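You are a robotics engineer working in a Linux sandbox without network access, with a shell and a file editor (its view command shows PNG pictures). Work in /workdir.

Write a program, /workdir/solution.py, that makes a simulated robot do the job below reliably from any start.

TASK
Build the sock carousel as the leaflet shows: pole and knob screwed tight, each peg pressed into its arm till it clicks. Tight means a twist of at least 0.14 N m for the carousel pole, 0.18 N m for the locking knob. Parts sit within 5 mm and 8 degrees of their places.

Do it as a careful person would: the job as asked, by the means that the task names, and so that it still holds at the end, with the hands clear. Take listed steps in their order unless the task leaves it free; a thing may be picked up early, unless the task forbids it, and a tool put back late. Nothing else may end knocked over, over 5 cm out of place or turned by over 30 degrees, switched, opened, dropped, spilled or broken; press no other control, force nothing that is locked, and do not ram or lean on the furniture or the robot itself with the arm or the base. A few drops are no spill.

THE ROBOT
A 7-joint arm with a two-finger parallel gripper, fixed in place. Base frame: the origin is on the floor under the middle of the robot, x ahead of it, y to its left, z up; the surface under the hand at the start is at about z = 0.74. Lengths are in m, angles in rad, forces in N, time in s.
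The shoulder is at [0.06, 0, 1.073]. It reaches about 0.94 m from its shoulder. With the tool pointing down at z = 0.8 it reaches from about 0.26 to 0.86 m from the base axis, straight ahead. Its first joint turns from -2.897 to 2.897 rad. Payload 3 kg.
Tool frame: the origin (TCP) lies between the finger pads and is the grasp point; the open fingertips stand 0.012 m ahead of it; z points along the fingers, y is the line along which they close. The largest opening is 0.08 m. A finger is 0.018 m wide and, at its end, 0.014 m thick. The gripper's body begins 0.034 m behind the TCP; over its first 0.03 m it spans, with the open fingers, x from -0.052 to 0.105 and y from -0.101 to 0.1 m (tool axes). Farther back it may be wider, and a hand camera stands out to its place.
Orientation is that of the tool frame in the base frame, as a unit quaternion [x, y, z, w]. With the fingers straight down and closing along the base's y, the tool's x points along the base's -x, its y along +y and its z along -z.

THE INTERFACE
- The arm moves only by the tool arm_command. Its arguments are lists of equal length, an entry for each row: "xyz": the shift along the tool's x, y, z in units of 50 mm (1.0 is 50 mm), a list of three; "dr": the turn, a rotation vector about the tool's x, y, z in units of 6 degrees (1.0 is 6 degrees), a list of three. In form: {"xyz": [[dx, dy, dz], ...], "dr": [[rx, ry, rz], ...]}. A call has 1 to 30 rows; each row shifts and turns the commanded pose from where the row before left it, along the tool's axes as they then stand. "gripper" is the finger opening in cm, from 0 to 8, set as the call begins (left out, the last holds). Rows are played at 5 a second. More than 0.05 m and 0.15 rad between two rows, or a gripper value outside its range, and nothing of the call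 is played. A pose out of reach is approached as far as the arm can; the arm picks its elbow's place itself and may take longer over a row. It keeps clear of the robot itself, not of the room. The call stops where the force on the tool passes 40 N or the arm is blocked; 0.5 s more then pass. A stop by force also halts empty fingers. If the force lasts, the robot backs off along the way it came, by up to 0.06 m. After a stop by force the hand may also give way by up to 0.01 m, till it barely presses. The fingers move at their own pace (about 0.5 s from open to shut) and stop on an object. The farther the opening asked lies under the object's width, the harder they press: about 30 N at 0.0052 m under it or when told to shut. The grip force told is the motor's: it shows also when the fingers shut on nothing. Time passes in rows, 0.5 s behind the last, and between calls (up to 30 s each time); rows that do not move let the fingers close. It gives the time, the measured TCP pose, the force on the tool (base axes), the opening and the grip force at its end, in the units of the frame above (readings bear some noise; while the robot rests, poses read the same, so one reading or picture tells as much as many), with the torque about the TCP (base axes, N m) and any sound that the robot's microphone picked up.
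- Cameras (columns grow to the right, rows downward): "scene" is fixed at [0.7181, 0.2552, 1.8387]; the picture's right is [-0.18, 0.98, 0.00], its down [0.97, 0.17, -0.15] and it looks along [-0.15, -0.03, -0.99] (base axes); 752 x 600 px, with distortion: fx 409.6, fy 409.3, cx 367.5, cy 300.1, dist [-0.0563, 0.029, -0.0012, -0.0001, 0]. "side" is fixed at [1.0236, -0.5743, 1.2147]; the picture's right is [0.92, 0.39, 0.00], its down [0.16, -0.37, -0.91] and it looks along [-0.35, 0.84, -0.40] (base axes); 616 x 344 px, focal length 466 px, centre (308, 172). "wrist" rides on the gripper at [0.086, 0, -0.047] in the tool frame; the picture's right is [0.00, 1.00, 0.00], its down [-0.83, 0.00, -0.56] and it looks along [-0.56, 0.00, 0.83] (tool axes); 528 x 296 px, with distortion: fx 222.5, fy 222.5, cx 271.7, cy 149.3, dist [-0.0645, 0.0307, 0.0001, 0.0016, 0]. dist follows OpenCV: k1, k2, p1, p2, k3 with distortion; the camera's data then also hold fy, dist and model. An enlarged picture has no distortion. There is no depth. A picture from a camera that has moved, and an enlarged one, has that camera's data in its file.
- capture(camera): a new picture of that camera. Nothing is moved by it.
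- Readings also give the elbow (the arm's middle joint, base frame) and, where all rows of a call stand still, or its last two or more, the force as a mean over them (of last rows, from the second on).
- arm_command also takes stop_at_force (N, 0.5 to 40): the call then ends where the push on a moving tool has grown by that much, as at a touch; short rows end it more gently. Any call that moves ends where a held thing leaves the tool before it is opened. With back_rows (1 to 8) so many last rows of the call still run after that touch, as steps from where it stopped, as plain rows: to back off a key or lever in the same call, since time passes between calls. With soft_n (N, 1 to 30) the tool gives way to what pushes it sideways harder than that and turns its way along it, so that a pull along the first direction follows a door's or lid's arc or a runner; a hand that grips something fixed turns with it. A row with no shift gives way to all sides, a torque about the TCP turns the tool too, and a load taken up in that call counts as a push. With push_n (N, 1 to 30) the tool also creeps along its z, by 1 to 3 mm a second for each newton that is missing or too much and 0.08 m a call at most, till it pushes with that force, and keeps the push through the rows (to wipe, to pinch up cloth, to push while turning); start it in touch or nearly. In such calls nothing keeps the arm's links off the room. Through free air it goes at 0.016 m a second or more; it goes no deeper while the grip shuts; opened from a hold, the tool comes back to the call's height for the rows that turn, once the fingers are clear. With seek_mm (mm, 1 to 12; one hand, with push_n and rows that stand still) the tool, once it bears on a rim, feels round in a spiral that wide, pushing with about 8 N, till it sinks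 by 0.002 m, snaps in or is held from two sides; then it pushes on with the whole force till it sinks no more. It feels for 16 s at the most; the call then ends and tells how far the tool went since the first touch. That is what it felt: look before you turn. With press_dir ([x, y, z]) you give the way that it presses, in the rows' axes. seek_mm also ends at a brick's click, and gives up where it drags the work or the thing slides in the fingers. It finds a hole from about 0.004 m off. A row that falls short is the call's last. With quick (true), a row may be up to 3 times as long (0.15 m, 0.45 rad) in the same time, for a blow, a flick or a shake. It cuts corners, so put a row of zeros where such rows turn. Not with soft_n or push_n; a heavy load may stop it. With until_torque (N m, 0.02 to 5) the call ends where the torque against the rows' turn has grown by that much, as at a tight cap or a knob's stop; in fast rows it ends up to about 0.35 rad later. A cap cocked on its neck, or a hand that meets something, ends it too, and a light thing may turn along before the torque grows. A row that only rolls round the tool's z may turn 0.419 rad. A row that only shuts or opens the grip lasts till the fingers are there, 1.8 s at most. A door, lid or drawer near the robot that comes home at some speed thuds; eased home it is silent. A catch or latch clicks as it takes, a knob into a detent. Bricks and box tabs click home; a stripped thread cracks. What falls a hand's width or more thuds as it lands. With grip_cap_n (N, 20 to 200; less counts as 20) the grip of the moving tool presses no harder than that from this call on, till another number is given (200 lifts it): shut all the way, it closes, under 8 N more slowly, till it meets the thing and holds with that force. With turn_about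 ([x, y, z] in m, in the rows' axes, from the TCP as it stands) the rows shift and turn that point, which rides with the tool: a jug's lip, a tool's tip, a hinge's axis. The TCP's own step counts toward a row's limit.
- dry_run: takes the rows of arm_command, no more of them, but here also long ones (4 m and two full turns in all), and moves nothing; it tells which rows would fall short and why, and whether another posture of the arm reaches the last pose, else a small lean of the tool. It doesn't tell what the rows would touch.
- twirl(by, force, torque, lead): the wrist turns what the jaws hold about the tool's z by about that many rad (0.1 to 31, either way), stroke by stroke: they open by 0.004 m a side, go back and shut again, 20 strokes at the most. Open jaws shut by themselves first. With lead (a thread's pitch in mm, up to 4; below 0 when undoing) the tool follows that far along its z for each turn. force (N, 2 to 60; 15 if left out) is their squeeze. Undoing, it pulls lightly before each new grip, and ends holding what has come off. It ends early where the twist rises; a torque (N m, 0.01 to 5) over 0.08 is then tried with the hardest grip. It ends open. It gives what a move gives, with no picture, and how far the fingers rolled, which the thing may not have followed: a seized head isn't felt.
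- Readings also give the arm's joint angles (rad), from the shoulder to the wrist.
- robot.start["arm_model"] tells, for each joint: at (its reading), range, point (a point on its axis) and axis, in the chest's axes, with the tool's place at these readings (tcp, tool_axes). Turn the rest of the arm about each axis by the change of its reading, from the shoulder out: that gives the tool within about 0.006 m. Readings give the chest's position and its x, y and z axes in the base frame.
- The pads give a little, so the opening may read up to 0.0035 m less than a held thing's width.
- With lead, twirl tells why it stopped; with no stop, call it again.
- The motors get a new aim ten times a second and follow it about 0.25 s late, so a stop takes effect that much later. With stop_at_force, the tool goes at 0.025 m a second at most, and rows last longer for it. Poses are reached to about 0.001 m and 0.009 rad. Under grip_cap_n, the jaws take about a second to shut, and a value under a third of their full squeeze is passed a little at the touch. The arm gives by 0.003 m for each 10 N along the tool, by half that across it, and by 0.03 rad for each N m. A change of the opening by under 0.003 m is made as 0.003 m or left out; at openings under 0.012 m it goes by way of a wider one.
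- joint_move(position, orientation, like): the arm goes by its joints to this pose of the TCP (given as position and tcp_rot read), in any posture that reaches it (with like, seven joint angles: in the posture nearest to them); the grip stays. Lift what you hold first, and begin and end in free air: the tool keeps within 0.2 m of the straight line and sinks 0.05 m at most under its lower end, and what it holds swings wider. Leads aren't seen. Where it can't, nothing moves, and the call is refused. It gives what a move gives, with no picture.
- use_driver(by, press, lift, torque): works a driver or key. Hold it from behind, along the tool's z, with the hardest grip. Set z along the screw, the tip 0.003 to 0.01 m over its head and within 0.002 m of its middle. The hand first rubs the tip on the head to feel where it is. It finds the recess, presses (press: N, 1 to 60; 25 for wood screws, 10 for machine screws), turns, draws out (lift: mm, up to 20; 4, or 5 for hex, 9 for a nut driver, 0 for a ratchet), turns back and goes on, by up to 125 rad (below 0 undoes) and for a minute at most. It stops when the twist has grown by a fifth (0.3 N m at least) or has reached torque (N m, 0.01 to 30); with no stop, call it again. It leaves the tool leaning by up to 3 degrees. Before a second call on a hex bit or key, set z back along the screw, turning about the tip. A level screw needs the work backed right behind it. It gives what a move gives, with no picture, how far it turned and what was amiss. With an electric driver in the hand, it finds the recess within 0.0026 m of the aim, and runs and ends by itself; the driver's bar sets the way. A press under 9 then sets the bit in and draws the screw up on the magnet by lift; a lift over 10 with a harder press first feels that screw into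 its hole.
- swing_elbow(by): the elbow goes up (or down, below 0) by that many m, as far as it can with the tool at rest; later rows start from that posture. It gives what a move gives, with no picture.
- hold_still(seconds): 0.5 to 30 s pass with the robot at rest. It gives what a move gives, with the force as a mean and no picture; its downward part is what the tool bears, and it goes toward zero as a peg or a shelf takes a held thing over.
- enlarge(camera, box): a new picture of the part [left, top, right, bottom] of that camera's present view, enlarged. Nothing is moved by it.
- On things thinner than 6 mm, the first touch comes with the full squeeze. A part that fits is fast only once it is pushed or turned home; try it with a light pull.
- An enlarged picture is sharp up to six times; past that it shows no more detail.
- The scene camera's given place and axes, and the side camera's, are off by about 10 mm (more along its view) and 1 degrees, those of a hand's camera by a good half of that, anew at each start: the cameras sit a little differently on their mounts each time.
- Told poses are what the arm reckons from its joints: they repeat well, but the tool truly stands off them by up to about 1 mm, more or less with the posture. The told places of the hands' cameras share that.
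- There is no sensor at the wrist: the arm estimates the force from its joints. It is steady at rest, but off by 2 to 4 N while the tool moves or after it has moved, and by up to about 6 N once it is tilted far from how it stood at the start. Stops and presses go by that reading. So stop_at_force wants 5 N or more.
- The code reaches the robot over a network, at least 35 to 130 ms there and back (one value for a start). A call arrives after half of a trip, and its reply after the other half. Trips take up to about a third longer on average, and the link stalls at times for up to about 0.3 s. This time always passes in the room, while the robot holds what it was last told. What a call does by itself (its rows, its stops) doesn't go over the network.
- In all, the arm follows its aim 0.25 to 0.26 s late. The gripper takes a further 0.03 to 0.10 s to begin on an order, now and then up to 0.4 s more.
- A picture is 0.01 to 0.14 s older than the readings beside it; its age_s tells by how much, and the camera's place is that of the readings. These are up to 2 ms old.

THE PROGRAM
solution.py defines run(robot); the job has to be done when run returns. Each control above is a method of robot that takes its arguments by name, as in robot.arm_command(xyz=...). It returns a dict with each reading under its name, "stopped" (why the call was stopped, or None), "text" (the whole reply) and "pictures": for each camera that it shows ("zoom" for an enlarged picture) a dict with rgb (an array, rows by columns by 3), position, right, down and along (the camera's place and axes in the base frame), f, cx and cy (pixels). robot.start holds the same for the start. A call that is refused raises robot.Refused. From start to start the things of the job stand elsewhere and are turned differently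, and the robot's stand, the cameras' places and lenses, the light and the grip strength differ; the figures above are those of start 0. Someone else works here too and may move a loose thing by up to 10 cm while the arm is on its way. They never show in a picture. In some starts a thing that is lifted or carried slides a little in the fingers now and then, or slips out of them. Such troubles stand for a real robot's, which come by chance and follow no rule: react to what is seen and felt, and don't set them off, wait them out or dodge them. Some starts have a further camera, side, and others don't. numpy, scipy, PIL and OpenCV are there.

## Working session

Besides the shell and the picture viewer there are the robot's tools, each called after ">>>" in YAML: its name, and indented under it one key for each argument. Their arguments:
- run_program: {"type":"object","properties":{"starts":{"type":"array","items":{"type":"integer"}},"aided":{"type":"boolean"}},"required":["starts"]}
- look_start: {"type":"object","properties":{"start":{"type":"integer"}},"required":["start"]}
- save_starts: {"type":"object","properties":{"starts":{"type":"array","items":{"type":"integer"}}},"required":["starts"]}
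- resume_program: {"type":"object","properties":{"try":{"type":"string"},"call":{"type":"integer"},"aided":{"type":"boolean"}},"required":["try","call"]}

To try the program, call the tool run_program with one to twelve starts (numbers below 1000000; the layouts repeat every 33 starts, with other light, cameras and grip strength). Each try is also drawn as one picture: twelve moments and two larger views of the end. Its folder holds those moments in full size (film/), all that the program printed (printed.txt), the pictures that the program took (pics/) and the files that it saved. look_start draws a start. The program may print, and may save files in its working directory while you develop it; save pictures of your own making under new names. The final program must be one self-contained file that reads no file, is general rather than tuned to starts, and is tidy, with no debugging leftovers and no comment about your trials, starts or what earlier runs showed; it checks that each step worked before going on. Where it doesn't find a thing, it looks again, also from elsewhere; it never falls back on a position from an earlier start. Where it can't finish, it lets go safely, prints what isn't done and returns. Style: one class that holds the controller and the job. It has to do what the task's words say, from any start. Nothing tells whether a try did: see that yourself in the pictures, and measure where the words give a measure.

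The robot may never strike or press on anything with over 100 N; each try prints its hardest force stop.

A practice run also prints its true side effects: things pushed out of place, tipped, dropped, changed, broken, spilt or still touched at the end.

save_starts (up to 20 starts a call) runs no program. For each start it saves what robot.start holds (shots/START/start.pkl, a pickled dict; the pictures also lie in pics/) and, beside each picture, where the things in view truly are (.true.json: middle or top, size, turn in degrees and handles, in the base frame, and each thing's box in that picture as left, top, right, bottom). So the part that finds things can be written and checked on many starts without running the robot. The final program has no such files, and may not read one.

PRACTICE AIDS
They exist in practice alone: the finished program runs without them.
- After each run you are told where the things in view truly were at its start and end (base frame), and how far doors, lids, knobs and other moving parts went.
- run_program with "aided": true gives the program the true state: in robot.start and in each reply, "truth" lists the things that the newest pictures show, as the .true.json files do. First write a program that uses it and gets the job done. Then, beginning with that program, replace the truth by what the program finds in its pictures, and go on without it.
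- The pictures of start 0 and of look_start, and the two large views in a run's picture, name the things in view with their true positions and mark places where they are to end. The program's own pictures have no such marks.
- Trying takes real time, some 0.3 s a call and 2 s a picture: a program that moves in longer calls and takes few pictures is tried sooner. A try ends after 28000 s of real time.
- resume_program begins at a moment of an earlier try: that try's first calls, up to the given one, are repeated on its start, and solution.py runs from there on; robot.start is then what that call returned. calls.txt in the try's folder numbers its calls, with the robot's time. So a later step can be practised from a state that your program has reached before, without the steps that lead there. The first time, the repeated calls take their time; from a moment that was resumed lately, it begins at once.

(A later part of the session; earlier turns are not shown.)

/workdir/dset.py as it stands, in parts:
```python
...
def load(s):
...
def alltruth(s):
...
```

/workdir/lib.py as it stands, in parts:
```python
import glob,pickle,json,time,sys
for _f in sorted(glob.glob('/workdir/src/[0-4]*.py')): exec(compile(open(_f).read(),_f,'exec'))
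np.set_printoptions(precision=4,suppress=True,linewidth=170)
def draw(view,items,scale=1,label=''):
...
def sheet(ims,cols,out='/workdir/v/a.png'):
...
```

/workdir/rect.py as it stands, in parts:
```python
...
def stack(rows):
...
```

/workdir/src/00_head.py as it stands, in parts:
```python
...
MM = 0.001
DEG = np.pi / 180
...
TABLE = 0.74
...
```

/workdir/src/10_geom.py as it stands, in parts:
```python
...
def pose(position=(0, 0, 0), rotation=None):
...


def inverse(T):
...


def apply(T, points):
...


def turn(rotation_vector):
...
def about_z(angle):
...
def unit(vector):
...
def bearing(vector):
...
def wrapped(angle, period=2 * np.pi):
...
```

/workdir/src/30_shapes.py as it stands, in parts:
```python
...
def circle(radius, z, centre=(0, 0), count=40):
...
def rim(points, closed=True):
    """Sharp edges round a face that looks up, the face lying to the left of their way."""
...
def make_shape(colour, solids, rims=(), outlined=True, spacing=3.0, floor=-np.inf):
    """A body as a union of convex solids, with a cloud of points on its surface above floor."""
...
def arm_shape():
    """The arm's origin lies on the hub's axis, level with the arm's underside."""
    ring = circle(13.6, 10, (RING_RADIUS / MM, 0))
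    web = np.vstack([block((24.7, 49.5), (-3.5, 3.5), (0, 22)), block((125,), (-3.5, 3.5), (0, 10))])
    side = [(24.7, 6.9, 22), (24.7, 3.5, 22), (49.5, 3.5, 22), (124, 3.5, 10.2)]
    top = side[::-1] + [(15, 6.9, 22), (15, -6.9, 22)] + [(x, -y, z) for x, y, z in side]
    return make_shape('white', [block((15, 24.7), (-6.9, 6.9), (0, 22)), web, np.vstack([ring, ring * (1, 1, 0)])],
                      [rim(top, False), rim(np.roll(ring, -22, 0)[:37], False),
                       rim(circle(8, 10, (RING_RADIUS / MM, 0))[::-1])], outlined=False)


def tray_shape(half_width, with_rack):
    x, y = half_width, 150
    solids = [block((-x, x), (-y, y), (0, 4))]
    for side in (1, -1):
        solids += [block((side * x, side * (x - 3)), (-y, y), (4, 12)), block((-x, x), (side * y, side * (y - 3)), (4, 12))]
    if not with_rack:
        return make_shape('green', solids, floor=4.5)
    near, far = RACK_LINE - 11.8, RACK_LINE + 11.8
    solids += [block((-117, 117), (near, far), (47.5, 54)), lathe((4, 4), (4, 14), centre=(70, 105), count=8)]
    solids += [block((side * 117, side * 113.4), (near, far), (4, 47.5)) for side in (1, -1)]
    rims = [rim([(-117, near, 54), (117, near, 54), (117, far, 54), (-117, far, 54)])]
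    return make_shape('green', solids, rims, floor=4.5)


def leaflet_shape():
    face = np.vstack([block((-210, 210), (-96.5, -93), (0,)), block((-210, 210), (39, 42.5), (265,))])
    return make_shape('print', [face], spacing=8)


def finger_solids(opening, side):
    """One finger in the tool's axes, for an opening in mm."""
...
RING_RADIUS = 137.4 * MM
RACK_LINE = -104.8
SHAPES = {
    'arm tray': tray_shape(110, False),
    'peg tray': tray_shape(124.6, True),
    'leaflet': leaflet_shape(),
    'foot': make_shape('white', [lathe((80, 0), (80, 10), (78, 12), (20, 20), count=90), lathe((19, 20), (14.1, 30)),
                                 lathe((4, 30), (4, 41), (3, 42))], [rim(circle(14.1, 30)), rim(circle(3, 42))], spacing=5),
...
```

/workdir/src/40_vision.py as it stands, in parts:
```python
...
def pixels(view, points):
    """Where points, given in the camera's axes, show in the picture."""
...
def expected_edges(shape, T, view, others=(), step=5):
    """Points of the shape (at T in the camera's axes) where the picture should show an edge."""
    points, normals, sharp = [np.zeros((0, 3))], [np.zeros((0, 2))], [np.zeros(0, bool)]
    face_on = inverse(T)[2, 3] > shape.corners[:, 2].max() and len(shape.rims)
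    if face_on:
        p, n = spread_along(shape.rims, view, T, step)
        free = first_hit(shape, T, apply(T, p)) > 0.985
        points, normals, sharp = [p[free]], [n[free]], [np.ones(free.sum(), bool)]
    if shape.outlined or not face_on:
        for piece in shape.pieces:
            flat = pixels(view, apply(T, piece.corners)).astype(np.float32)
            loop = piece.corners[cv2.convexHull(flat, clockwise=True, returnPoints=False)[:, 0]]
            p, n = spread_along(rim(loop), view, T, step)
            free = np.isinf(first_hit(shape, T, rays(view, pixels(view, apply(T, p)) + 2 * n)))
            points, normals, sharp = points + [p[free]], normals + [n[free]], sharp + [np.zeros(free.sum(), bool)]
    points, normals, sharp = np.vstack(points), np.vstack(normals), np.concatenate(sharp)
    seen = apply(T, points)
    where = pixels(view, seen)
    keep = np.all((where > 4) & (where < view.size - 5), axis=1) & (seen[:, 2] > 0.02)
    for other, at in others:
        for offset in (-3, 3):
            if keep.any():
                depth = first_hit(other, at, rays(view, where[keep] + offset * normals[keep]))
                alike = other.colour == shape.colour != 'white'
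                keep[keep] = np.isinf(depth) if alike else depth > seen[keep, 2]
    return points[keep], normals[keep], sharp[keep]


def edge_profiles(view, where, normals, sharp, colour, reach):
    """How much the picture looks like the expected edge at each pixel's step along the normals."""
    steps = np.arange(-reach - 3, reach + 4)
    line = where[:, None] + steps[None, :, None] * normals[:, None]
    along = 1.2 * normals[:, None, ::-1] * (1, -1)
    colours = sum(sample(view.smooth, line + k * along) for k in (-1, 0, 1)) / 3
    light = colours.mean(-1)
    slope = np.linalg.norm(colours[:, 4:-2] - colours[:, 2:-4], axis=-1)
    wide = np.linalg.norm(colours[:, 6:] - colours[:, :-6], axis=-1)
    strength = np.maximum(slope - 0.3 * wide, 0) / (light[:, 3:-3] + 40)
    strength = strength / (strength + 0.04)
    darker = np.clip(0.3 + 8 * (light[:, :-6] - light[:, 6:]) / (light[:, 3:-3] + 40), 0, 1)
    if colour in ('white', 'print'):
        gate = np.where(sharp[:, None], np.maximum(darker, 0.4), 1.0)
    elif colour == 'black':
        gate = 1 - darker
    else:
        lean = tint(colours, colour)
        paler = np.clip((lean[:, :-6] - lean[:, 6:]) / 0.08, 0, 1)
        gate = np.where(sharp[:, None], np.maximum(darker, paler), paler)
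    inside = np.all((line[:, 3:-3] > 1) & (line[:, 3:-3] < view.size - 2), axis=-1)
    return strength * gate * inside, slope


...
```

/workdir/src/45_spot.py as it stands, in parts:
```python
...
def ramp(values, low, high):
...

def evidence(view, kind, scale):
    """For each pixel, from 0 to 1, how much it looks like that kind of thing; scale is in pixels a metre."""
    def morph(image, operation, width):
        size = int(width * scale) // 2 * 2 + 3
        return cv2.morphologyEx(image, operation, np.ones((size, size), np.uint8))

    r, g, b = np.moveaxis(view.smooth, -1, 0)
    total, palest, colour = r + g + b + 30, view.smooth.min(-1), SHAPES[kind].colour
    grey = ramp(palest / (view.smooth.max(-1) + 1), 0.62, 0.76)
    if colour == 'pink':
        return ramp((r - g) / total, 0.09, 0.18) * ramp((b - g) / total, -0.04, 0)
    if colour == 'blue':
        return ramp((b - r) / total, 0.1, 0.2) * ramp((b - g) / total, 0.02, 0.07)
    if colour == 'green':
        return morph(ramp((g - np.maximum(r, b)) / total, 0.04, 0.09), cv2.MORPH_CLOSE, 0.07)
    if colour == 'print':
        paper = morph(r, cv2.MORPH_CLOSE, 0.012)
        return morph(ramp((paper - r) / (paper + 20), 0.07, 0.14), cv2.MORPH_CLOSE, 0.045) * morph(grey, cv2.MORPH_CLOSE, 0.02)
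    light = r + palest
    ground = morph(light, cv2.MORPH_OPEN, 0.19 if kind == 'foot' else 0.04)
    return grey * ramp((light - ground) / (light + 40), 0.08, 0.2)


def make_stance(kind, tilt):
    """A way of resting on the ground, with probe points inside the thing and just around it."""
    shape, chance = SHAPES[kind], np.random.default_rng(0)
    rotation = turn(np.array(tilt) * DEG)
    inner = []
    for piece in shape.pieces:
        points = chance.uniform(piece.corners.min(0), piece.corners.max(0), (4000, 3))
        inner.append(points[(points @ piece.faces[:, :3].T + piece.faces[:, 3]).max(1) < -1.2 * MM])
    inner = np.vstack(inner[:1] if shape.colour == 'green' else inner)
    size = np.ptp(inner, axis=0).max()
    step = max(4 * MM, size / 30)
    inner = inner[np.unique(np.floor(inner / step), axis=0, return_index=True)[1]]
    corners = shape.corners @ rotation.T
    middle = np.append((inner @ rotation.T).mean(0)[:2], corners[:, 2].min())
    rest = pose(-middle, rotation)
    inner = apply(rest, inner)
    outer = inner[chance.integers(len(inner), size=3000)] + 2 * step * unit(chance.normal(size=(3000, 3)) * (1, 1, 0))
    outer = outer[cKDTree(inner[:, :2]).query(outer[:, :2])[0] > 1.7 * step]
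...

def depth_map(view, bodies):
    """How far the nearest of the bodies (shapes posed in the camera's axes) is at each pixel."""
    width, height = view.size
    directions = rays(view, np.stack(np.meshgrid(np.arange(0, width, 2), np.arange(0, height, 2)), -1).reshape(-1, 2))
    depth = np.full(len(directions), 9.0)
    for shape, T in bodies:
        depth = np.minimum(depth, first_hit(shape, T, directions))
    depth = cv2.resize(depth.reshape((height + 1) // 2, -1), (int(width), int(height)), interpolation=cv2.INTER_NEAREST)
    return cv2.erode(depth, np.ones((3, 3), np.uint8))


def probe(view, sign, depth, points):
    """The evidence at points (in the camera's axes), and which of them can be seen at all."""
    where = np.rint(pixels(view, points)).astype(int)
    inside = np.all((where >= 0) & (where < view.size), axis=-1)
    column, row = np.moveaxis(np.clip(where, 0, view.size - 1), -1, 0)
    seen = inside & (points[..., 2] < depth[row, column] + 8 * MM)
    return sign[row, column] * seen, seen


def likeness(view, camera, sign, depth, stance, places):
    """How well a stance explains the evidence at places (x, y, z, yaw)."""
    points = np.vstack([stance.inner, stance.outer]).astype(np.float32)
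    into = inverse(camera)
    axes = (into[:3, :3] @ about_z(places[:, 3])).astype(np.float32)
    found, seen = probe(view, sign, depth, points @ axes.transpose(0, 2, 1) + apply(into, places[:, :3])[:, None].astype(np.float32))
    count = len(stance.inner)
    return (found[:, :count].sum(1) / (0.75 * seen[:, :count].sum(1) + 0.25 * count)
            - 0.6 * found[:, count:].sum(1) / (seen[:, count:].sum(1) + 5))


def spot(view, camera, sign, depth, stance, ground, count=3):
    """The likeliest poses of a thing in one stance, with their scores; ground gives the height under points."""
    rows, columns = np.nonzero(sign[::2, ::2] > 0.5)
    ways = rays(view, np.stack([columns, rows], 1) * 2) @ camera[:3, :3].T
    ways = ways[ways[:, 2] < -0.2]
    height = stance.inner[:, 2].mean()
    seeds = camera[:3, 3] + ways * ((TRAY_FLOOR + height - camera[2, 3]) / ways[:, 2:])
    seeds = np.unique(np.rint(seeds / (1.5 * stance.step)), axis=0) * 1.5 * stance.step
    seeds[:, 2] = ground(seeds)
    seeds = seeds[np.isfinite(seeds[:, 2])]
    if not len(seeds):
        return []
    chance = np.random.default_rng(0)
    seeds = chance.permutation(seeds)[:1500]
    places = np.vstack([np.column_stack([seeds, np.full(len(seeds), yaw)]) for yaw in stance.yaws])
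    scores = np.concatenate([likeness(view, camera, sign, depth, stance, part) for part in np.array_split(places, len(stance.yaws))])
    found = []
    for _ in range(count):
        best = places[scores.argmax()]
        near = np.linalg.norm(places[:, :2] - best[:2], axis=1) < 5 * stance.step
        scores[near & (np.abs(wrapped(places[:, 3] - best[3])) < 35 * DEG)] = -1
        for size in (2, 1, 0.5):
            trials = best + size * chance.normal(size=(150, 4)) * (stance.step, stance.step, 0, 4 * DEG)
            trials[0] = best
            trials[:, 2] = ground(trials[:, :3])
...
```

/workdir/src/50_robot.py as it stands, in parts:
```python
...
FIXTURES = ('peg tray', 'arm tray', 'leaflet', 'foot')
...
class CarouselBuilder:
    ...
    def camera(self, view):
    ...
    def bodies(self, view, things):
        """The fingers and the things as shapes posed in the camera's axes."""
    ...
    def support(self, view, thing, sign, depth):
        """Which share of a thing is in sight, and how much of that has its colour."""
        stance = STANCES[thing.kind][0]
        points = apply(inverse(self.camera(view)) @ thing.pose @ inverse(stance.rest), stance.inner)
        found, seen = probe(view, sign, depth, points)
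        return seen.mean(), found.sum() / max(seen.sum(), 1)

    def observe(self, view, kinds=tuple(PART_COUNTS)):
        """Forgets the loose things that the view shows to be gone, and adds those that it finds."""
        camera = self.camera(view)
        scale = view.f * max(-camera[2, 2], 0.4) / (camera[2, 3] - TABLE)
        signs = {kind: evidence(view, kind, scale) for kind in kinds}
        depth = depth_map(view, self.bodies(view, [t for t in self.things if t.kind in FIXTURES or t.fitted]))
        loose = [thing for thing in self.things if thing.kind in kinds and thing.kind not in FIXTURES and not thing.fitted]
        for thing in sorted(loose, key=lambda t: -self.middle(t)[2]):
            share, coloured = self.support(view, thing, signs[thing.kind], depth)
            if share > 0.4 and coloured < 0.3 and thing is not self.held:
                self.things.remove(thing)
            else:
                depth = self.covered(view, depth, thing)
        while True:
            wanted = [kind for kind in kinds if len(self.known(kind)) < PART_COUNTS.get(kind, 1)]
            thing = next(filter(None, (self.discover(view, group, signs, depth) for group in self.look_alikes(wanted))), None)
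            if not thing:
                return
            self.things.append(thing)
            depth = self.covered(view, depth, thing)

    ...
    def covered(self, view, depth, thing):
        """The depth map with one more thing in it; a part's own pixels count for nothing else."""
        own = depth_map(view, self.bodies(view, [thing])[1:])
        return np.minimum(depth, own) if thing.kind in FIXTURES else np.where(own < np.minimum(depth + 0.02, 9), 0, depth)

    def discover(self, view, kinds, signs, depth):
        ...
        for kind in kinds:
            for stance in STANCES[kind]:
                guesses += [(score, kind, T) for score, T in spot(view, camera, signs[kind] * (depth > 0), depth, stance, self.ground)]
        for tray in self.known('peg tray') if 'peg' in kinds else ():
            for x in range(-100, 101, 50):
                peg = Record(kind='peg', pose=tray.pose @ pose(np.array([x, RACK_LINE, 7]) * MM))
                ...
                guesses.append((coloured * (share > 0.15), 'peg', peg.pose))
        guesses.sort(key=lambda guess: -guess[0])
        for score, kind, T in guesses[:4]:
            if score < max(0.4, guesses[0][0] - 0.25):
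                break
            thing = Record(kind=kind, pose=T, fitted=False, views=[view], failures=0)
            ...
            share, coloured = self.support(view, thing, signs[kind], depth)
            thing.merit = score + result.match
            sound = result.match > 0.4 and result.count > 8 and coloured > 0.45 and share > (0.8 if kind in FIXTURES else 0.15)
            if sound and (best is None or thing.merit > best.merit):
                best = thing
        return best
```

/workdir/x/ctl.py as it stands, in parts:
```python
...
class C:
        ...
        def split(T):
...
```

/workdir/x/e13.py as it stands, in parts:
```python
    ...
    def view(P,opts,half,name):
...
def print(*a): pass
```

```bash
cd /workdir; cat runs/021_start4/debug.txt | cut -c1-330; grep -c jump runs/021_*/debug.txt | tr '\n' ' '; cat runs/021_start1/debug.txt | cut -c1-300; python3 -c "
from lib import *
ims=[]
for s in (0,3,4,6,9,10):
    L=pickle.load(open(f'runs/021_start{s}/log.pkl','rb'));ims.append(draw(L[0]['view'],[],1,str(s)))
sheet(ims,3)"
```

```text
   . 0.0 [ 152.   497.2 1015.4] F [0.2, -0.3, -0.1] Mz 0.0 o 0.08 q [1.4, -0.1, 0.0, 2.3, 0.0, 0.9, 1.4]
   . 1.4 [ 152.   496.9 1180.4] F [0.8, 0.1, -0.1] Mz 0.03 o 0.08 q [1.3, -0.2, 0.0, 2.0, 0.0, 1.3, 1.4]
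> view_from 0.6
> travel
   . 5.2 [  65.3  438.5 1171.6] F [-0.5, 0.3, 0.8] Mz -0.14 o 0.08 q [1.5, -0.5, 0.0, 2.3, -0.1, 1.1, 0.6]
look 0
> view_from 0.6
> travel
   . 9.9 [-160.9  405.1 1171.3] F [1.9, 1.6, -2.5] Mz -0.06 o 0.08 q [2.8, -0.5, -0.6, 2.3, -0.4, 1.2, 0.7] out of reach, approached as far as the arm can: row 11 (row 11: the arm would meet the robot's body; short by 
   . 10.7 [-160.7  405.1 1171.3] F [1.9, 1.6, -2.4] Mz -0.05 o 0.08 q [2.8, -0.5, -0.6, 2.3, -0.4, 1.2, 0.7]
> jump
runs/021_start0/debug.txt:0 runs/021_start1/debug.txt:0 runs/021_start10/debug.txt:0 runs/021_start11/debug.txt:0 runs/021_start2/debug.txt:0 runs/021_start3/debug.txt:0 runs/021_start4/debug.txt:1 runs/021_start5/debug.txt:0 runs/021_start6/debug.txt:0 runs/021_start7/debug.txt:0 runs/021_start8/debug.txt:0 runs/021_start9/debug.txt:0    . 0.0 [ 197.4  510.1 1052.9] F [0.1, -0.3, 0.3] Mz 0.0 o 0.0801 q [1.3, -0.0, 0.0, 2.2, 0.0, 1.0, 1.3]
   . 1.3 [ 196.9  509.6 1180.1] F [2.1, 1.0, -0.3] Mz -0.05 o 0.0801 q [1.3, -0.1, 0.0, 1.9, 0.0, 1.3, 1.3]
> view_from 0.6
> travel
   . 4.2 [ 154.2  488.7 1214.8] F [3.9, 0.8, -0.2] Mz 0.09 o 0.0801 q [1.3, -0.2, 0.0, 1.9, 0.0, 1.4, 0.3]
look 0
> view_from 0.6
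> travel
   . 8.6 [-122.5  413.1 1170.6] F [2.3, 0.3, -0.5] Mz 0.14 o 0.0801 q [2.2, -0.4, -0.2, 2.3, -0.1, 1.1, 0.3]
look 1
> view_from 0.6
> travel
   . 15.5 [ 435.7  265.3 1214.9] F [2.0, 0.3, 0.9] Mz 0.23 o 0.0801 q [1.6, -0.5, -0.8, 2.0, -0.3, 1.5, 0.2]
look 2
```

View /workdir/v/a.png

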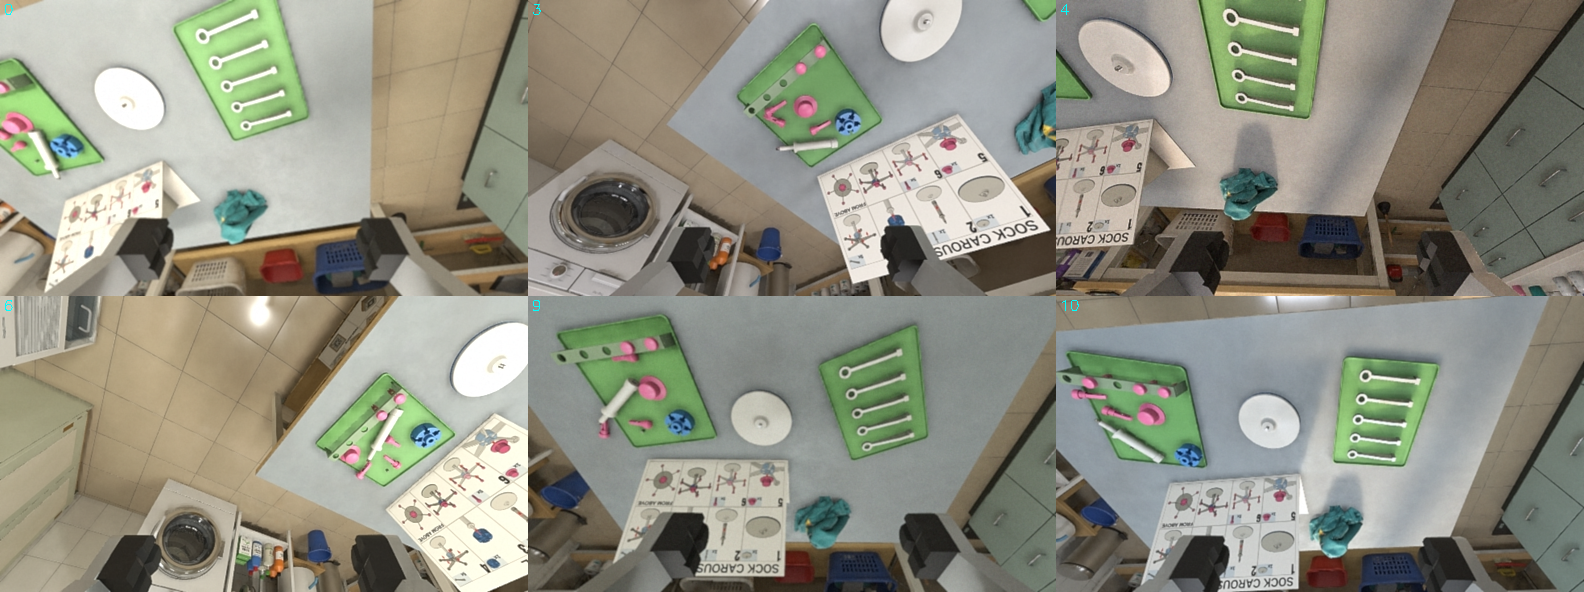

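```bash
cd /workdir; sed -i "s#src/\[0-4\]\*.py#src/[0-8]*.py#" lib.py; cat >> dset.py <<'E'
MOUNT=pose([.0863,-.0003,-.0466],np.array([[0,1,0],[-.8269,0,-.5623],[-.5623,0,.8269]]).T)
class Off(CarouselBuilder):
    def __init__(self,err=np.eye(4)):
        self.things=[];self.held=None;self.camera_error=err;self.mount=MOUNT
def revive(v,opening=80):
    v.smooth=cv2.GaussianBlur(v.rgb.astype(np.float32),(0,0),.8)
    if not hasattr(v,'fingers'): v.fingers=make_shape('black',finger_solids(opening,1)+finger_solids(opening,-1),spacing=50)
    return v
CENTRE={'arm':(.083,0,.011),'pole':(0,0,.086),'peg':(0,0,.03),'hub':(0,0,.02),'knob':(0,0,.016),'foot':(0,0,.021),'leaflet':(0,0,.133),'arm tray':(0,0,.006),'peg tray':(0,0,.027)}
NAMES={'arm':'carousel arm','pole':'carousel pole','peg':'swivel peg','hub':'slotted hub','knob':'locking knob','foot':'weighted carousel foot','leaflet':'leaflet','arm tray':'arm tray','peg tray':'peg tray'}
def compare(kind,T,th):
    c=apply(T,CENTRE[kind]);cand=[t for t in th if NAMES[kind] in t['name']]
    if not cand: return 'notruth',0
    t=min(cand,key=lambda t:np.linalg.norm(c-t['centre']));d=(c-t['centre'])/MM
    tilt=np.arccos(T[2,2])/DEG;s='%s d%s'%(kind,np.round(d).astype(int).tolist())
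    if kind in('arm','leaflet','arm tray','peg tray'): s+=' y%.0f'%wrapped(bearing(T[:3,0])/DEG-t['yaw'],180 if kind=='arm tray' else 360)
    if kind in('peg','pole'): s+=' t%.0f/%d'%(tilt,t['tilt'])
    return s,np.linalg.norm(d)
E
cat > t.py <<'E'
from dset import *
ims=[]
for s in range(12):
    th=alltruth(s);L=pickle.load(open(f'runs/021_start{s}/log.pkl','rb'));err=load(s)[-1]['fix']
    for i,e in enumerate(L):
        if i==1: continue
        c=Off(err);v=revive(e['view']);t0=time.time();c.observe(v,FIXTURES)
        print(s,i,'%.1fs'%(time.time()-t0),' | '.join(compare(t.kind,t.pose,th)[0]+' m%.2f'%t.merit for t in c.things))
        if s in(0,3,6,9,10,11): ims.append(draw(v,[(SHAPES[t.kind],inverse(c.camera(v))@t.pose) for t in c.things],1,f'{s} {i}'))
sheet(ims,3)
E
python3 t.py
```

```text
0 0 2.0s arm tray d[3, 0, 0] y-1 m1.87 | peg tray d[2, -1, 0] y179 m1.70 | leaflet d[-54, -64, 0] y-176 m0.93 | foot d[2, 0, 0] m1.65
0 2 2.6s arm tray d[3, 0, 0] y-0 m1.84 | peg tray d[0, -1, 0] y-0 m1.81 | leaflet d[32, -72, 0] y-143 m1.06 | foot d[4, 2, 0] m1.90
1 0 2.3s arm tray d[0, 3, 0] y-1 m1.95 | peg tray d[1, -2, 0] y-1 m1.85 | leaflet d[-13, 71, 0] y69 m1.22 | foot d[3, 3, 0] m1.81
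1 2 2.5s peg tray d[3, 0, 0] y-1 m1.92 | leaflet d[575, -623, 0] y173 m1.20 | foot d[3, 3, 0] m1.73
2 0 2.8s peg tray d[8, 2, 0] y-0 m1.80 | leaflet d[-8, 88, 0] y72 m1.17 | foot d[6, 2, 0] m1.94
2 2 2.5s peg tray d[0, -2, 0] y0 m1.80 | leaflet d[-78, 93, 0] y-36 m1.09 | foot d[2, -4, 0] m1.85
3 0 3.1s peg tray d[1, 1, 0] y0 m1.83 | leaflet d[-156, -260, 4] y101 m1.16 | foot d[376, -780, 0] m1.12
3 2 2.5s peg tray d[1, -1, 0] y-0 m1.83 | leaflet d[105, -785, 0] y101 m1.10
4 0 3.4s arm tray d[3, 2, 0] y0 m1.77 | leaflet d[182, 98, 0] y41 m1.20 | foot d[84, 594, 0] m1.26
5 0 3.0s peg tray d[-3, 2, 0] y1 m1.82 | leaflet d[268, -474, 0] y37 m1.10 | foot d[0, 3, 0] m1.91
5 2 2.6s peg tray d[-4, 3, 0] y1 m1.81 | leaflet d[-189, -361, 4] y81 m1.25 | foot d[-93, -1055, 0] m1.08
6 0 2.9s peg tray d[0, 0, 0] y0 m1.87 | leaflet d[346, -576, 0] y79 m1.07 | foot d[-2, 9, 0] m1.52
6 2 0.8s leaflet d[468, -624, 0] y31 m1.05
7 0 2.8s arm tray d[0, 2, 0] y-0 m1.97 | peg tray d[1, 2, 0] y-180 m1.69 | leaflet d[43, 6, 0] y54 m1.08 | foot d[3, 2, 0] m1.91
7 2 3.7s peg tray d[0, 3, 0] y1 m1.67 | leaflet d[344, -735, 0] y164 m1.11 | foot d[668, -542, 0] m1.17
8 0 3.7s peg tray d[0, 2, 0] y1 m1.71 | leaflet d[11, -81, 0] y-151 m1.15 | foot d[2, 1, 0] m1.94
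8 2 2.3s peg tray d[-2, 1, 0] y1 m1.61 | leaflet d[-180, -168, 4] y141 m1.19
9 0 2.9s arm tray d[1, 4, 0] y-1 m1.95 | peg tray d[0, 1, 0] y-0 m1.82 | leaflet d[-53, -87, 0] y-149 m1.05 | foot d[5, 3, 0] m1.71
9 2 3.7s peg tray d[2, 2, 0] y-0 m1.75 | leaflet d[18, -124, 0] y-153 m1.07 | foot d[3, 2, 0] m1.72
10 0 3.3s arm tray d[6, 2, 0] y-1 m1.96 | peg tray d[-3, -6, 0] y-1 m1.77 | leaflet d[-22, 19, 0] y72 m1.13
10 2 3.3s arm tray d[8, 12, 0] y-1 m1.90 | peg tray d[2, -5, 0] y-1 m1.74 | leaflet d[69, -62, 0] y-139 m1.04 | foot d[10, 6, 0] m1.80
11 0 2.8s arm tray d[-1, 2, 0] y0 m1.87 | peg tray d[-2, -1, 0] y0 m1.82 | leaflet d[131, -80, 0] y60 m1.15 | foot d[2, 1, 0] m1.94
11 2 2.3s peg tray d[-1, 1, 0] y0 m1.81 | leaflet d[-137, -230, 4] y116 m1.21 | foot d[1, 1, 0] m1.90
```

```bash
cd /workdir; cat > t2.py <<'E'
from dset import *
ims=[]
def ev(view,scale):
    def morph(image, operation, width):
        size = int(width * scale) // 2 * 2 + 3
        return cv2.morphologyEx(image, operation, np.ones((size, size), np.uint8))
    r,g,b=np.moveaxis(view.smooth,-1,0);palest=view.smooth.min(-1)
    grey = ramp(palest / (view.smooth.max(-1) + 1), 0.62, 0.76)
    c=Off();cam=view.told
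    # table colour: median of greyish pixels
    m=(grey>.9)&(r>60);tab=np.median(view.smooth[m],0)
    warm=(r/tab[0]-b/tab[2])/(r/tab[0]+b/tab[2])
    paper=grey*ramp(warm,.03,.06)*ramp(r/tab[0],.9,1.1)
    return paper,morph(paper,cv2.MORPH_CLOSE,.07)
for s,i in ((0,0),(3,0),(4,0),(8,0),(10,0),(1,2)):
    v=revive(pickle.load(open(f'runs/021_start{s}/log.pkl','rb'))[i]['view']);cam=v.told;sc=v.f*max(-cam[2,2],.4)/(cam[2,3]-TABLE)
    a,b=ev(v,sc)
    ims+=[v.rgb,(np.stack([evidence(v,'leaflet',sc),evidence(v,'foot',sc),0*a],-1)*255).astype(np.uint8),(np.stack([a,a,b],-1)*255).astype(np.uint8)]
sheet([cv2.resize(i,None,fx=.75,fy=.75,interpolation=cv2.INTER_AREA) for i in ims],3)
E
python3 t2.py
```

```text
(no output)
```

View /workdir/v/a.png

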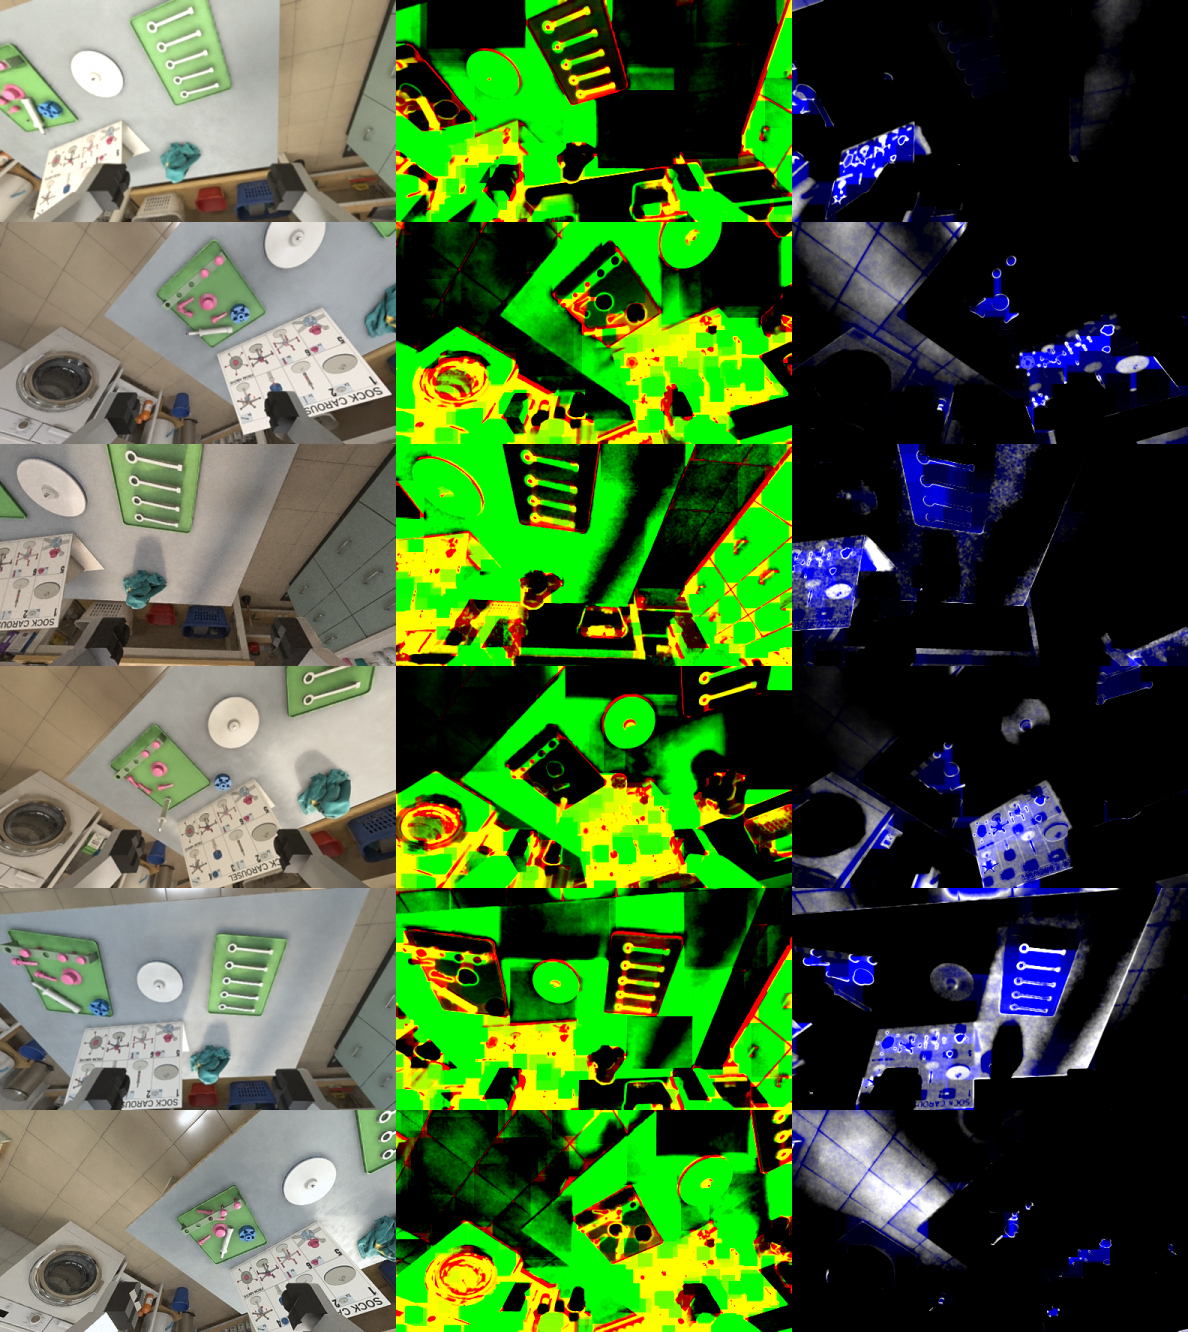

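```bash
cd /workdir; python3 - <<'E'
s=open('src/45_spot.py').read()
a=s.index('def evidence');b=s.index('def depth_map')
s=s[:a]+'''def evidence(view, kind, scale):
    """Two maps: how much each pixel looks like that kind of thing (0 to 1), and a tone in which it stands out.

    scale is in pixels a metre.
    """
    def morph(image, operation, width):
        size = int(width * scale) // 2 * 2 + 3
        padded = cv2.copyMakeBorder(image, size, size, size, size, cv2.BORDER_REPLICATE)
        return cv2.morphologyEx(padded, operation, np.ones((size, size), np.uint8))[size:-size, size:-size]

    r, g, b = np.moveaxis(view.smooth, -1, 0)
    total, palest, colour = r + g + b + 30, view.smooth.min(-1), SHAPES[kind].colour
    if colour == 'pink':
        sign = ramp((r - g) / total, 0.09, 0.18) * ramp((b - g) / total, -0.04, 0)
    elif colour == 'blue':
        sign = ramp((b - r) / total, 0.1, 0.2) * ramp((b - g) / total, 0.02, 0.07)
    elif colour == 'green':
        sign = morph(ramp((g - np.maximum(r, b)) / total, 0.04, 0.09), cv2.MORPH_CLOSE, 0.07)
    else:
        grey, light = ramp(palest / (view.smooth.max(-1) + 1), 0.62, 0.76), np.log(r + palest + 40)
        if kind == 'leaflet':
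            grey, light = morph(grey, cv2.MORPH_CLOSE, 0.03), morph(light, cv2.MORPH_CLOSE, 0.03)
        ground = morph(light, cv2.MORPH_OPEN, {'leaflet': 0.45, 'foot': 0.19}.get(kind, 0.04))
        return np.stack([grey * ramp(light - ground, 0.08, 0.2), 5 * light], -1)
    return np.stack([sign, sign], -1)


def make_stance(kind, tilt):
    """A way of resting on the ground, with probe points inside the thing and in pairs across its outline."""
    shape, chance = SHAPES[kind], np.random.default_rng(0)
    rotation = turn(np.array(tilt) * DEG)
    inner = []
    for piece in shape.pieces[:1] if shape.colour == 'green' else shape.pieces:
        points = chance.uniform(piece.corners.min(0), piece.corners.max(0), (200000 if kind == 'leaflet' else 4000, 3))
        inner.append(points[(points @ piece.faces[:, :3].T + piece.faces[:, 3]).max(1) < -1.2 * MM])
    inner = np.vstack(inner)
    step = max(4 * MM, np.ptp(inner, axis=0).max() / 28)
    inner = inner[np.unique(np.floor(inner / step), axis=0, return_index=True)[1]]
    middle = np.append((inner @ rotation.T).mean(0)[:2], (shape.corners @ rotation.T)[:, 2].min())
    rest = pose(-middle, rotation)
    inner = apply(rest, inner)
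    edge = inner[chance.integers(len(inner), size=8000)]
    outward = step * unit(chance.normal(size=(8000, 3)) * (1, 1, 0))
    free = cKDTree(inner[:, :2]).query((edge + 1.6 * outward)[:, :2])[0] > 1.2 * step
    edge, outward = edge[free][:60], outward[free][:60]
    is_round = np.ptp(np.linalg.norm(edge[:, :2], axis=1)) < 15 * MM
    return Record(rest=rest, step=step, inner=chance.permutation(inner)[:80], yaws=np.arange(0, 360, 360 if is_round else 10) * DEG,
                  pairs=np.vstack([edge - 0.3 * outward, edge + 1.6 * outward]))


'''+s[b:]
a=s.index('def probe');b=s.index('def spot')
s=s[:a]+'''def probe(view, maps, depth, points):
    """The maps' values at points (in the camera's axes), and which of them can be seen at all."""
    where = np.rint(pixels(view, points)).astype(int)
    inside = np.all((where >= 0) & (where < view.size), axis=-1)
    column, row = np.moveaxis(np.clip(where, 0, view.size - 1), -1, 0)
    return maps[row, column], inside & (points[..., 2] < depth[row, column] + 8 * MM)


def likeness(view, camera, maps, depth, stance, places):
    """How well a stance explains the evidence at places (x, y, z, yaw), from 0 to 1."""
    def mean(values, seen):
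        return (values * seen).sum(1) / (0.75 * seen.sum(1) + 0.25 * seen.shape[1])

    into = inverse(camera)
    axes = (into[:3, :3] @ about_z(places[:, 3])).transpose(0, 2, 1).astype(np.float32)
    points = np.vstack([stance.inner, stance.pairs]).astype(np.float32) @ axes
    found, seen = probe(view, maps, depth, points + apply(into, places[:, :3])[:, None].astype(np.float32))
    count = len(stance.inner)
    (inside, outside), visible = np.split(found[:, count:, 1], 2, axis=1), np.logical_and(*np.split(seen[:, count:], 2, axis=1))
    return np.sqrt(mean(found[:, :count, 0], seen[:, :count]) * mean(ramp(inside - outside, 0.15, 0.7), visible))


'''+s[b:]
s=s.replace("def spot(view, camera, sign,","def spot(view, camera, maps,").replace("np.nonzero(sign[::2, ::2] > 0.5)","np.nonzero(((maps[..., 0] > 0.5) & (depth > 0))[::2, ::2])").replace("likeness(view, camera, sign,","likeness(view, camera, maps,")
open('src/45_spot.py','w').write(s)
s=open('src/30_shapes.py').read()
s=s.replace("make_shape('print'","make_shape('white'").replace("""(-117, far, 54)])]
""","""(-117, far, 54)])]
    rims += [rim(circle(8, 54, (x, RACK_LINE), 16)[::-1]) for x in RACK_HOLES]
""").replace("RACK_LINE = -104.8","RACK_LINE, RACK_HOLES = -104.8, (-100, -50, 0, 50, 100)")
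open('src/30_shapes.py','w').write(s)
s=open('src/40_vision.py').read()
s=s.replace("if colour in ('white', 'print'):","if colour == 'white':").replace("depth > seen[keep, 2]","depth > seen[keep, 2] - 2 * MM").replace("alike = other.colour == shape.colour != 'white'","alike = other.colour == shape.colour == 'pink'")
open('src/40_vision.py','w').write(s)
s=open('src/50_robot.py').read()
s=s.replace("return seen.mean(), found.sum() / max(seen.sum(), 1)","return seen.mean(), found[seen, 0].sum() / max(seen.sum(), 1)")
s=s.replace("signs[kind] * (depth > 0)","signs[kind]").replace("for x in range(-100, 101, 50):","for x in RACK_HOLES:")
s=s.replace("""        guesses.sort(key=lambda guess: -guess[0])
""","""        guesses.sort(key=lambda guess: -guess[0])
        if guesses and guesses[0][1] == 'peg tray':
            guesses[1] = *guesses[0][:2], guesses[0][2] @ pose(rotation=about_z(np.pi))
""")
s=s.replace("thing.merit = score + result.match","thing.merit, thing.score = score + result.match, score")
open('src/50_robot.py','w').write(s)
E
sed -i "s/' m%.2f'%t.merit/' %.2f+%.2f'%(t.score,t.merit-t.score)/" t.py; python3 t.py
```

```text
0 0 4.6s arm tray d[3, 0, 0] y-1 0.96+0.88 | peg tray d[2, -1, 0] y-1 0.87+0.95 | foot d[6, -2, 0] 0.98+0.90
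0 2 2.8s peg tray d[0, -1, 0] y-0 0.95+0.82 | arm tray d[-11, 55, 0] y90 0.70+0.56 | leaflet d[-159, -440, 0] y-10 0.88+0.52 | foot d[4, 2, 0] 0.98+0.89
1 0 2.5s arm tray d[1, 3, 0] y-1 0.94+0.97 | peg tray d[1, -2, 0] y-1 0.92+0.86 | leaflet d[-199, -223, 0] y-150 0.81+0.44 | foot d[781, -60, 0] 0.76+0.53
1 2 2.2s peg tray d[3, 0, 0] y-1 0.94+0.91 | arm tray d[612, -74, 4] y-4 0.72+0.76 | leaflet d[6, 10, 0] y-0 0.79+0.78 | foot d[3, 3, 0] 1.00+0.88
2 0 2.5s peg tray d[9, 2, 0] y-0 0.88+0.85 | arm tray d[650, -114, 4] y-6 0.73+0.72 | leaflet d[53, 314, 0] y-104 0.78+0.75 | foot d[6, 2, 0] 1.00+0.96
2 2 2.2s peg tray d[4, -2, 0] y-1 0.93+0.79 | arm tray d[614, -118, 4] y-6 0.78+0.70 | leaflet d[195, 58, 0] y70 0.82+0.72 | foot d[2, -4, 0] 1.00+0.92
3 0 2.1s peg tray d[1, 1, 0] y0 0.97+0.84 | arm tray d[353, -397, 4] y-17 0.85+0.62 | leaflet d[4, 4, 0] y0 0.88+0.85 | foot d[-1, 1, 0] 0.86+0.89
3 2 1.8s peg tray d[1, -1, 0] y0 0.88+0.87 | arm tray d[370, -423, 4] y-17 0.80+0.65 | leaflet d[-64, -257, 4] y-86 0.81+0.44 | foot d[701, -790, 0] 0.84+0.76
4 0 2.9s arm tray d[0, -2, 0] y0 0.91+0.84 | peg tray d[-462, 325, 4] y173 0.65+0.48 | foot d[343, 137, 0] 0.72+0.62
5 0 1.9s peg tray d[-3, 2, 0] y1 0.93+0.81 | arm tray d[486, -393, 4] y-15 0.83+0.75 | leaflet d[218, -39, 0] y56 0.85+0.64 | foot d[-1, 3, 0] 0.99+0.92
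5 2 1.9s peg tray d[-4, 3, 0] y1 0.92+0.82 | arm tray d[509, -414, 4] y-15 0.69+0.69 | leaflet d[49, -1073, 0] y166 0.77+0.49
6 0 1.9s peg tray d[0, 0, 0] y1 0.95+0.84 | arm tray d[562, -112, 4] y5 0.72+0.67 | leaflet d[198, 82, 0] y65 0.79+0.57 | foot d[745, -468, 0] 0.65+0.45
6 2 1.2s leaflet d[-136, -1487, 0] y-82 0.84+0.47 | foot d[860, -466, 0] 0.74+0.48
7 0 2.4s arm tray d[1, 2, 0] y-0 0.95+0.98 | peg tray d[1, 2, 0] y0 0.86+0.82 | leaflet d[3, 6, 0] y0 0.85+0.70 | foot d[3, 3, 0] 1.00+0.92
7 2 2.3s peg tray d[0, 3, 0] y1 0.93+0.71 | arm tray d[477, -287, 4] y-0 0.81+0.67 | leaflet d[1, 8, 0] y-0 0.86+0.79 | foot d[1, 2, 0] 0.99+0.92
8 0 3.1s peg tray d[0, 2, 0] y1 0.88+0.74 | arm tray d[510, -315, 4] y18 0.85+0.72 | foot d[682, -481, 0] 0.68+0.43 | leaflet d[-340, -39, 0] y82 0.75+0.41
8 2 1.6s peg tray d[-1, 1, 0] y1 0.82+0.79 | arm tray d[506, -314, 4] y20 0.60+0.77 | leaflet d[209, -749, 0] y32 0.73+0.50 | foot d[-2, -1, 0] 0.99+0.90
9 0 2.8s arm tray d[1, 4, 0] y-1 0.97+0.94 | peg tray d[0, 1, 0] y-0 0.93+0.85 | leaflet d[-254, -78, 0] y86 0.76+0.42 | foot d[262, 50, 0] 0.68+0.51
9 2 2.4s peg tray d[2, 2, 0] y-0 0.96+0.77 | arm tray d[467, -307, 4] y-15 0.80+0.63 | leaflet d[210, 46, 0] y80 0.84+0.62 | foot d[792, -533, 0] 0.78+0.59
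10 0 3.8s arm tray d[6, 2, 0] y-1 0.97+0.96 | peg tray d[-3, -6, 0] y-1 0.92+0.81 | foot d[5, -2, 0] 1.00+0.91
10 2 4.2s arm tray d[13, 7, 0] y-1 0.93+0.96 | peg tray d[4, -5, 0] y-1 0.90+0.77 | foot d[414, -765, 0] 0.65+0.49
11 0 4.6s arm tray d[-1, 2, 0] y0 0.94+0.89 | peg tray d[-2, -1, 0] y0 0.90+0.84 | foot d[756, -395, 0] 0.77+0.70
11 2 3.5s peg tray d[-1, 1, 0] y1 0.90+0.79 | arm tray d[490, -365, 4] y-0 0.79+0.66 | leaflet d[6, 6, 0] y-1 0.81+0.94 | foot d[1, 1, 0] 1.00+0.91
```

```bash
cd /workdir; python3 - <<'E'
from dset import *
o=[]
for s in range(20):
    L=next(t for t in alltruth(s) if 'leaflet' in t['name']);o.append((round(np.hypot(*L['centre'][:2]),2),round(L['yaw']-bearing(L['centre'])/DEG)))
print([(float(a),b) for a,b in o])
s=open('src/45_spot.py').read()
s=s.replace("""    return Record(rest=rest, step=step, inner=chance.permutation(inner)[:80], yaws=np.arange(0, 360, 360 if is_round else 10) * DEG,
""","""    yaws = np.arange(-120, -15, 6) if kind == 'leaflet' else np.arange(0, 360, 360 if is_round else 10)
    return Record(rest=rest, step=step, inner=chance.permutation(inner)[:80], yaws=yaws * DEG,
""")
s=s.replace("""    seeds = chance.permutation(seeds)[:1500]
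    places = np.vstack([np.column_stack([seeds, np.full(len(seeds), yaw)]) for yaw in stance.yaws])
    scores = np.concatenate([likeness(view, camera, maps, depth, stance, part) for part in np.array_split(places, len(stance.yaws))])
""","""    places = np.vstack([np.column_stack([seeds, bearing(seeds.T) + yaw]) for yaw in stance.yaws])
    scores = np.concatenate([likeness(view, camera, maps, depth, stance, places[k:k + 2000]) for k in range(0, len(places), 2000)])
""").replace("ground, count=3)","ground, count=5)")
open('src/45_spot.py','w').write(s)
s=open('src/50_robot.py').read()
s=s.replace("""        return np.minimum(depth, own) if thing.kind in FIXTURES else np.where(own < np.minimum(depth + 0.02, 9), 0, depth)""","""        return np.where(own < np.minimum(depth + 0.02, 9), 0, depth)""")
s=s.replace("""The depth map with one more thing in it; a part's own pixels count for nothing else.""","The depth map with the thing's own pixels set so that they count for nothing else.")
s=s.replace("""        depth = depth_map(view, self.bodies(view, [t for t in self.things if t.kind in FIXTURES or t.fitted]))
        loose = [thing for thing in self.things if thing.kind in kinds and thing.kind not in FIXTURES and not thing.fitted]
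        for thing in sorted(loose, key=lambda t: -self.middle(t)[2]):""","""        sought = [thing for thing in self.things if thing.kind in kinds and not thing.fitted]
        depth = depth_map(view, self.bodies(view, [thing for thing in self.things if thing.kind not in kinds or thing.fitted]))
        for thing in sought:""")
s=s.replace("""            sound = result.match > 0.4 and result.count > 8 and coloured > 0.45 and share > (0.8 if kind in FIXTURES else 0.15)
""","""            least = (1.45, 0.6, 0.75) if kind in FIXTURES else (1.0, 0.4, 0.15)
            sound = np.all(np.greater((thing.merit, result.match, share), least)) and result.count > 8 and coloured > 0.45
""")
open('src/50_robot.py','w').write(s)
E
python3 t.py
```

```text
[(1.04, -47), (1.0, -62), (0.96, -61), (0.94, -85), (0.92, -51), (1.03, -51), (1.05, -54), (0.96, -54), (1.0, -57), (0.95, -78), (1.03, -68), (0.99, -72), (0.98, -62), (1.01, -73), (0.97, -79), (1.07, -57), (0.96, -79), (0.92, -65), (0.96, -50), (0.96, -58)]
0 0 2.2s arm tray d[3, 0, 0] y-1 0.96+0.88 | peg tray d[2, -1, 0] y-1 0.86+0.95 | leaflet d[242, -73, 0] y29 0.84+0.65 | foot d[3, 0, 0] 0.98+0.90
0 2 2.2s arm tray d[3, 0, 0] y-0 0.93+0.88 | peg tray d[0, -1, 0] y-0 0.95+0.82 | leaflet d[7, 4, 0] y0 0.76+0.79 | foot d[4, 2, 0] 0.99+0.91
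1 0 3.8s arm tray d[1, 3, 0] y-1 0.94+0.97 | peg tray d[1, -2, 0] y-1 0.92+0.86 | foot d[3, 3, 0] 1.00+0.91
1 2 2.6s peg tray d[3, 0, 0] y-1 0.94+0.91 | leaflet d[18, 13, 0] y-3 0.77+0.81 | foot d[3, 3, 0] 0.99+0.90
2 0 3.4s peg tray d[10, 2, 0] y-0 0.88+0.85 | foot d[6, 2, 0] 1.00+0.92
2 2 2.1s peg tray d[0, -2, 0] y0 0.94+0.83 | leaflet d[0, 6, 0] y-0 0.87+0.91 | foot d[3, -4, 0] 1.00+0.90
3 0 1.7s peg tray d[1, 1, 0] y0 0.96+0.85 | leaflet d[4, 4, 0] y0 0.88+0.85
3 2 2.0s peg tray d[1, -1, 0] y0 0.89+0.86 | foot d[693, -796, 0] 0.82+0.75
4 0 2.7s arm tray d[0, -2, 0] y0 0.91+0.83 | foot d[0, 1, 0] 0.99+0.92 | leaflet d[-380, -12, 0] y48 0.78+0.68
5 0 1.8s peg tray d[-3, 2, 0] y1 0.93+0.82 | leaflet d[0, 9, 0] y0 0.82+0.78 | foot d[0, 4, 0] 0.99+0.92
5 2 1.5s peg tray d[-4, 3, 0] y1 0.92+0.82
6 0 1.5s peg tray d[0, 0, 0] y1 0.95+0.85 | leaflet d[0, 9, 0] y0 0.71+0.85 | foot d[0, 0, 0] 0.94+0.92
6 2 0.9s 
7 0 2.3s arm tray d[1, 2, 0] y-0 0.95+0.98 | peg tray d[1, 2, 0] y0 0.87+0.79 | leaflet d[3, 6, 0] y-0 0.85+0.69 | foot d[3, 2, 0] 1.00+0.90
7 2 2.5s peg tray d[0, 3, 0] y1 0.92+0.70 | leaflet d[1, 8, 0] y-0 0.87+0.79 | foot d[1, 2, 0] 1.00+0.94
8 0 2.8s peg tray d[6, -1, 0] y-0 0.89+0.73 | foot d[1, 1, 0] 0.99+0.92
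8 2 2.0s peg tray d[-1, 1, 0] y1 0.82+0.79 | foot d[-2, -1, 0] 0.99+0.90
9 0 2.6s arm tray d[1, 4, 0] y-1 0.96+0.94 | peg tray d[0, 1, 0] y-0 0.92+0.85 | leaflet d[5, 4, 0] y-1 0.87+0.84 | foot d[5, 3, 0] 1.00+0.89
9 2 3.3s peg tray d[2, 2, 0] y-0 0.96+0.76 | leaflet d[6, 7, 0] y-0 0.81+0.83 | foot d[3, 4, 0] 1.00+0.78
10 0 2.8s arm tray d[6, 2, 0] y-1 0.98+0.96 | peg tray d[-3, -6, 0] y-1 0.92+0.78 | leaflet d[7, -3, 0] y-1 0.87+0.85 | foot d[5, -2, 0] 1.00+0.89
10 2 3.3s arm tray d[13, 7, 0] y-1 0.92+0.96 | peg tray d[3, -5, 0] y-1 0.89+0.78 | foot d[10, 4, 0] 1.00+0.90
11 0 2.7s arm tray d[-1, 2, 0] y0 0.94+0.88 | peg tray d[-2, -1, 0] y0 0.90+0.84 | leaflet d[3, 1, 0] y-0 0.89+0.85 | foot d[2, 1, 0] 1.00+0.94
11 2 2.1s peg tray d[3, 0, 0] y0 0.90+0.82 | leaflet d[6, 5, 0] y-1 0.81+0.94 | foot d[1, 1, 0] 1.00+0.94
```

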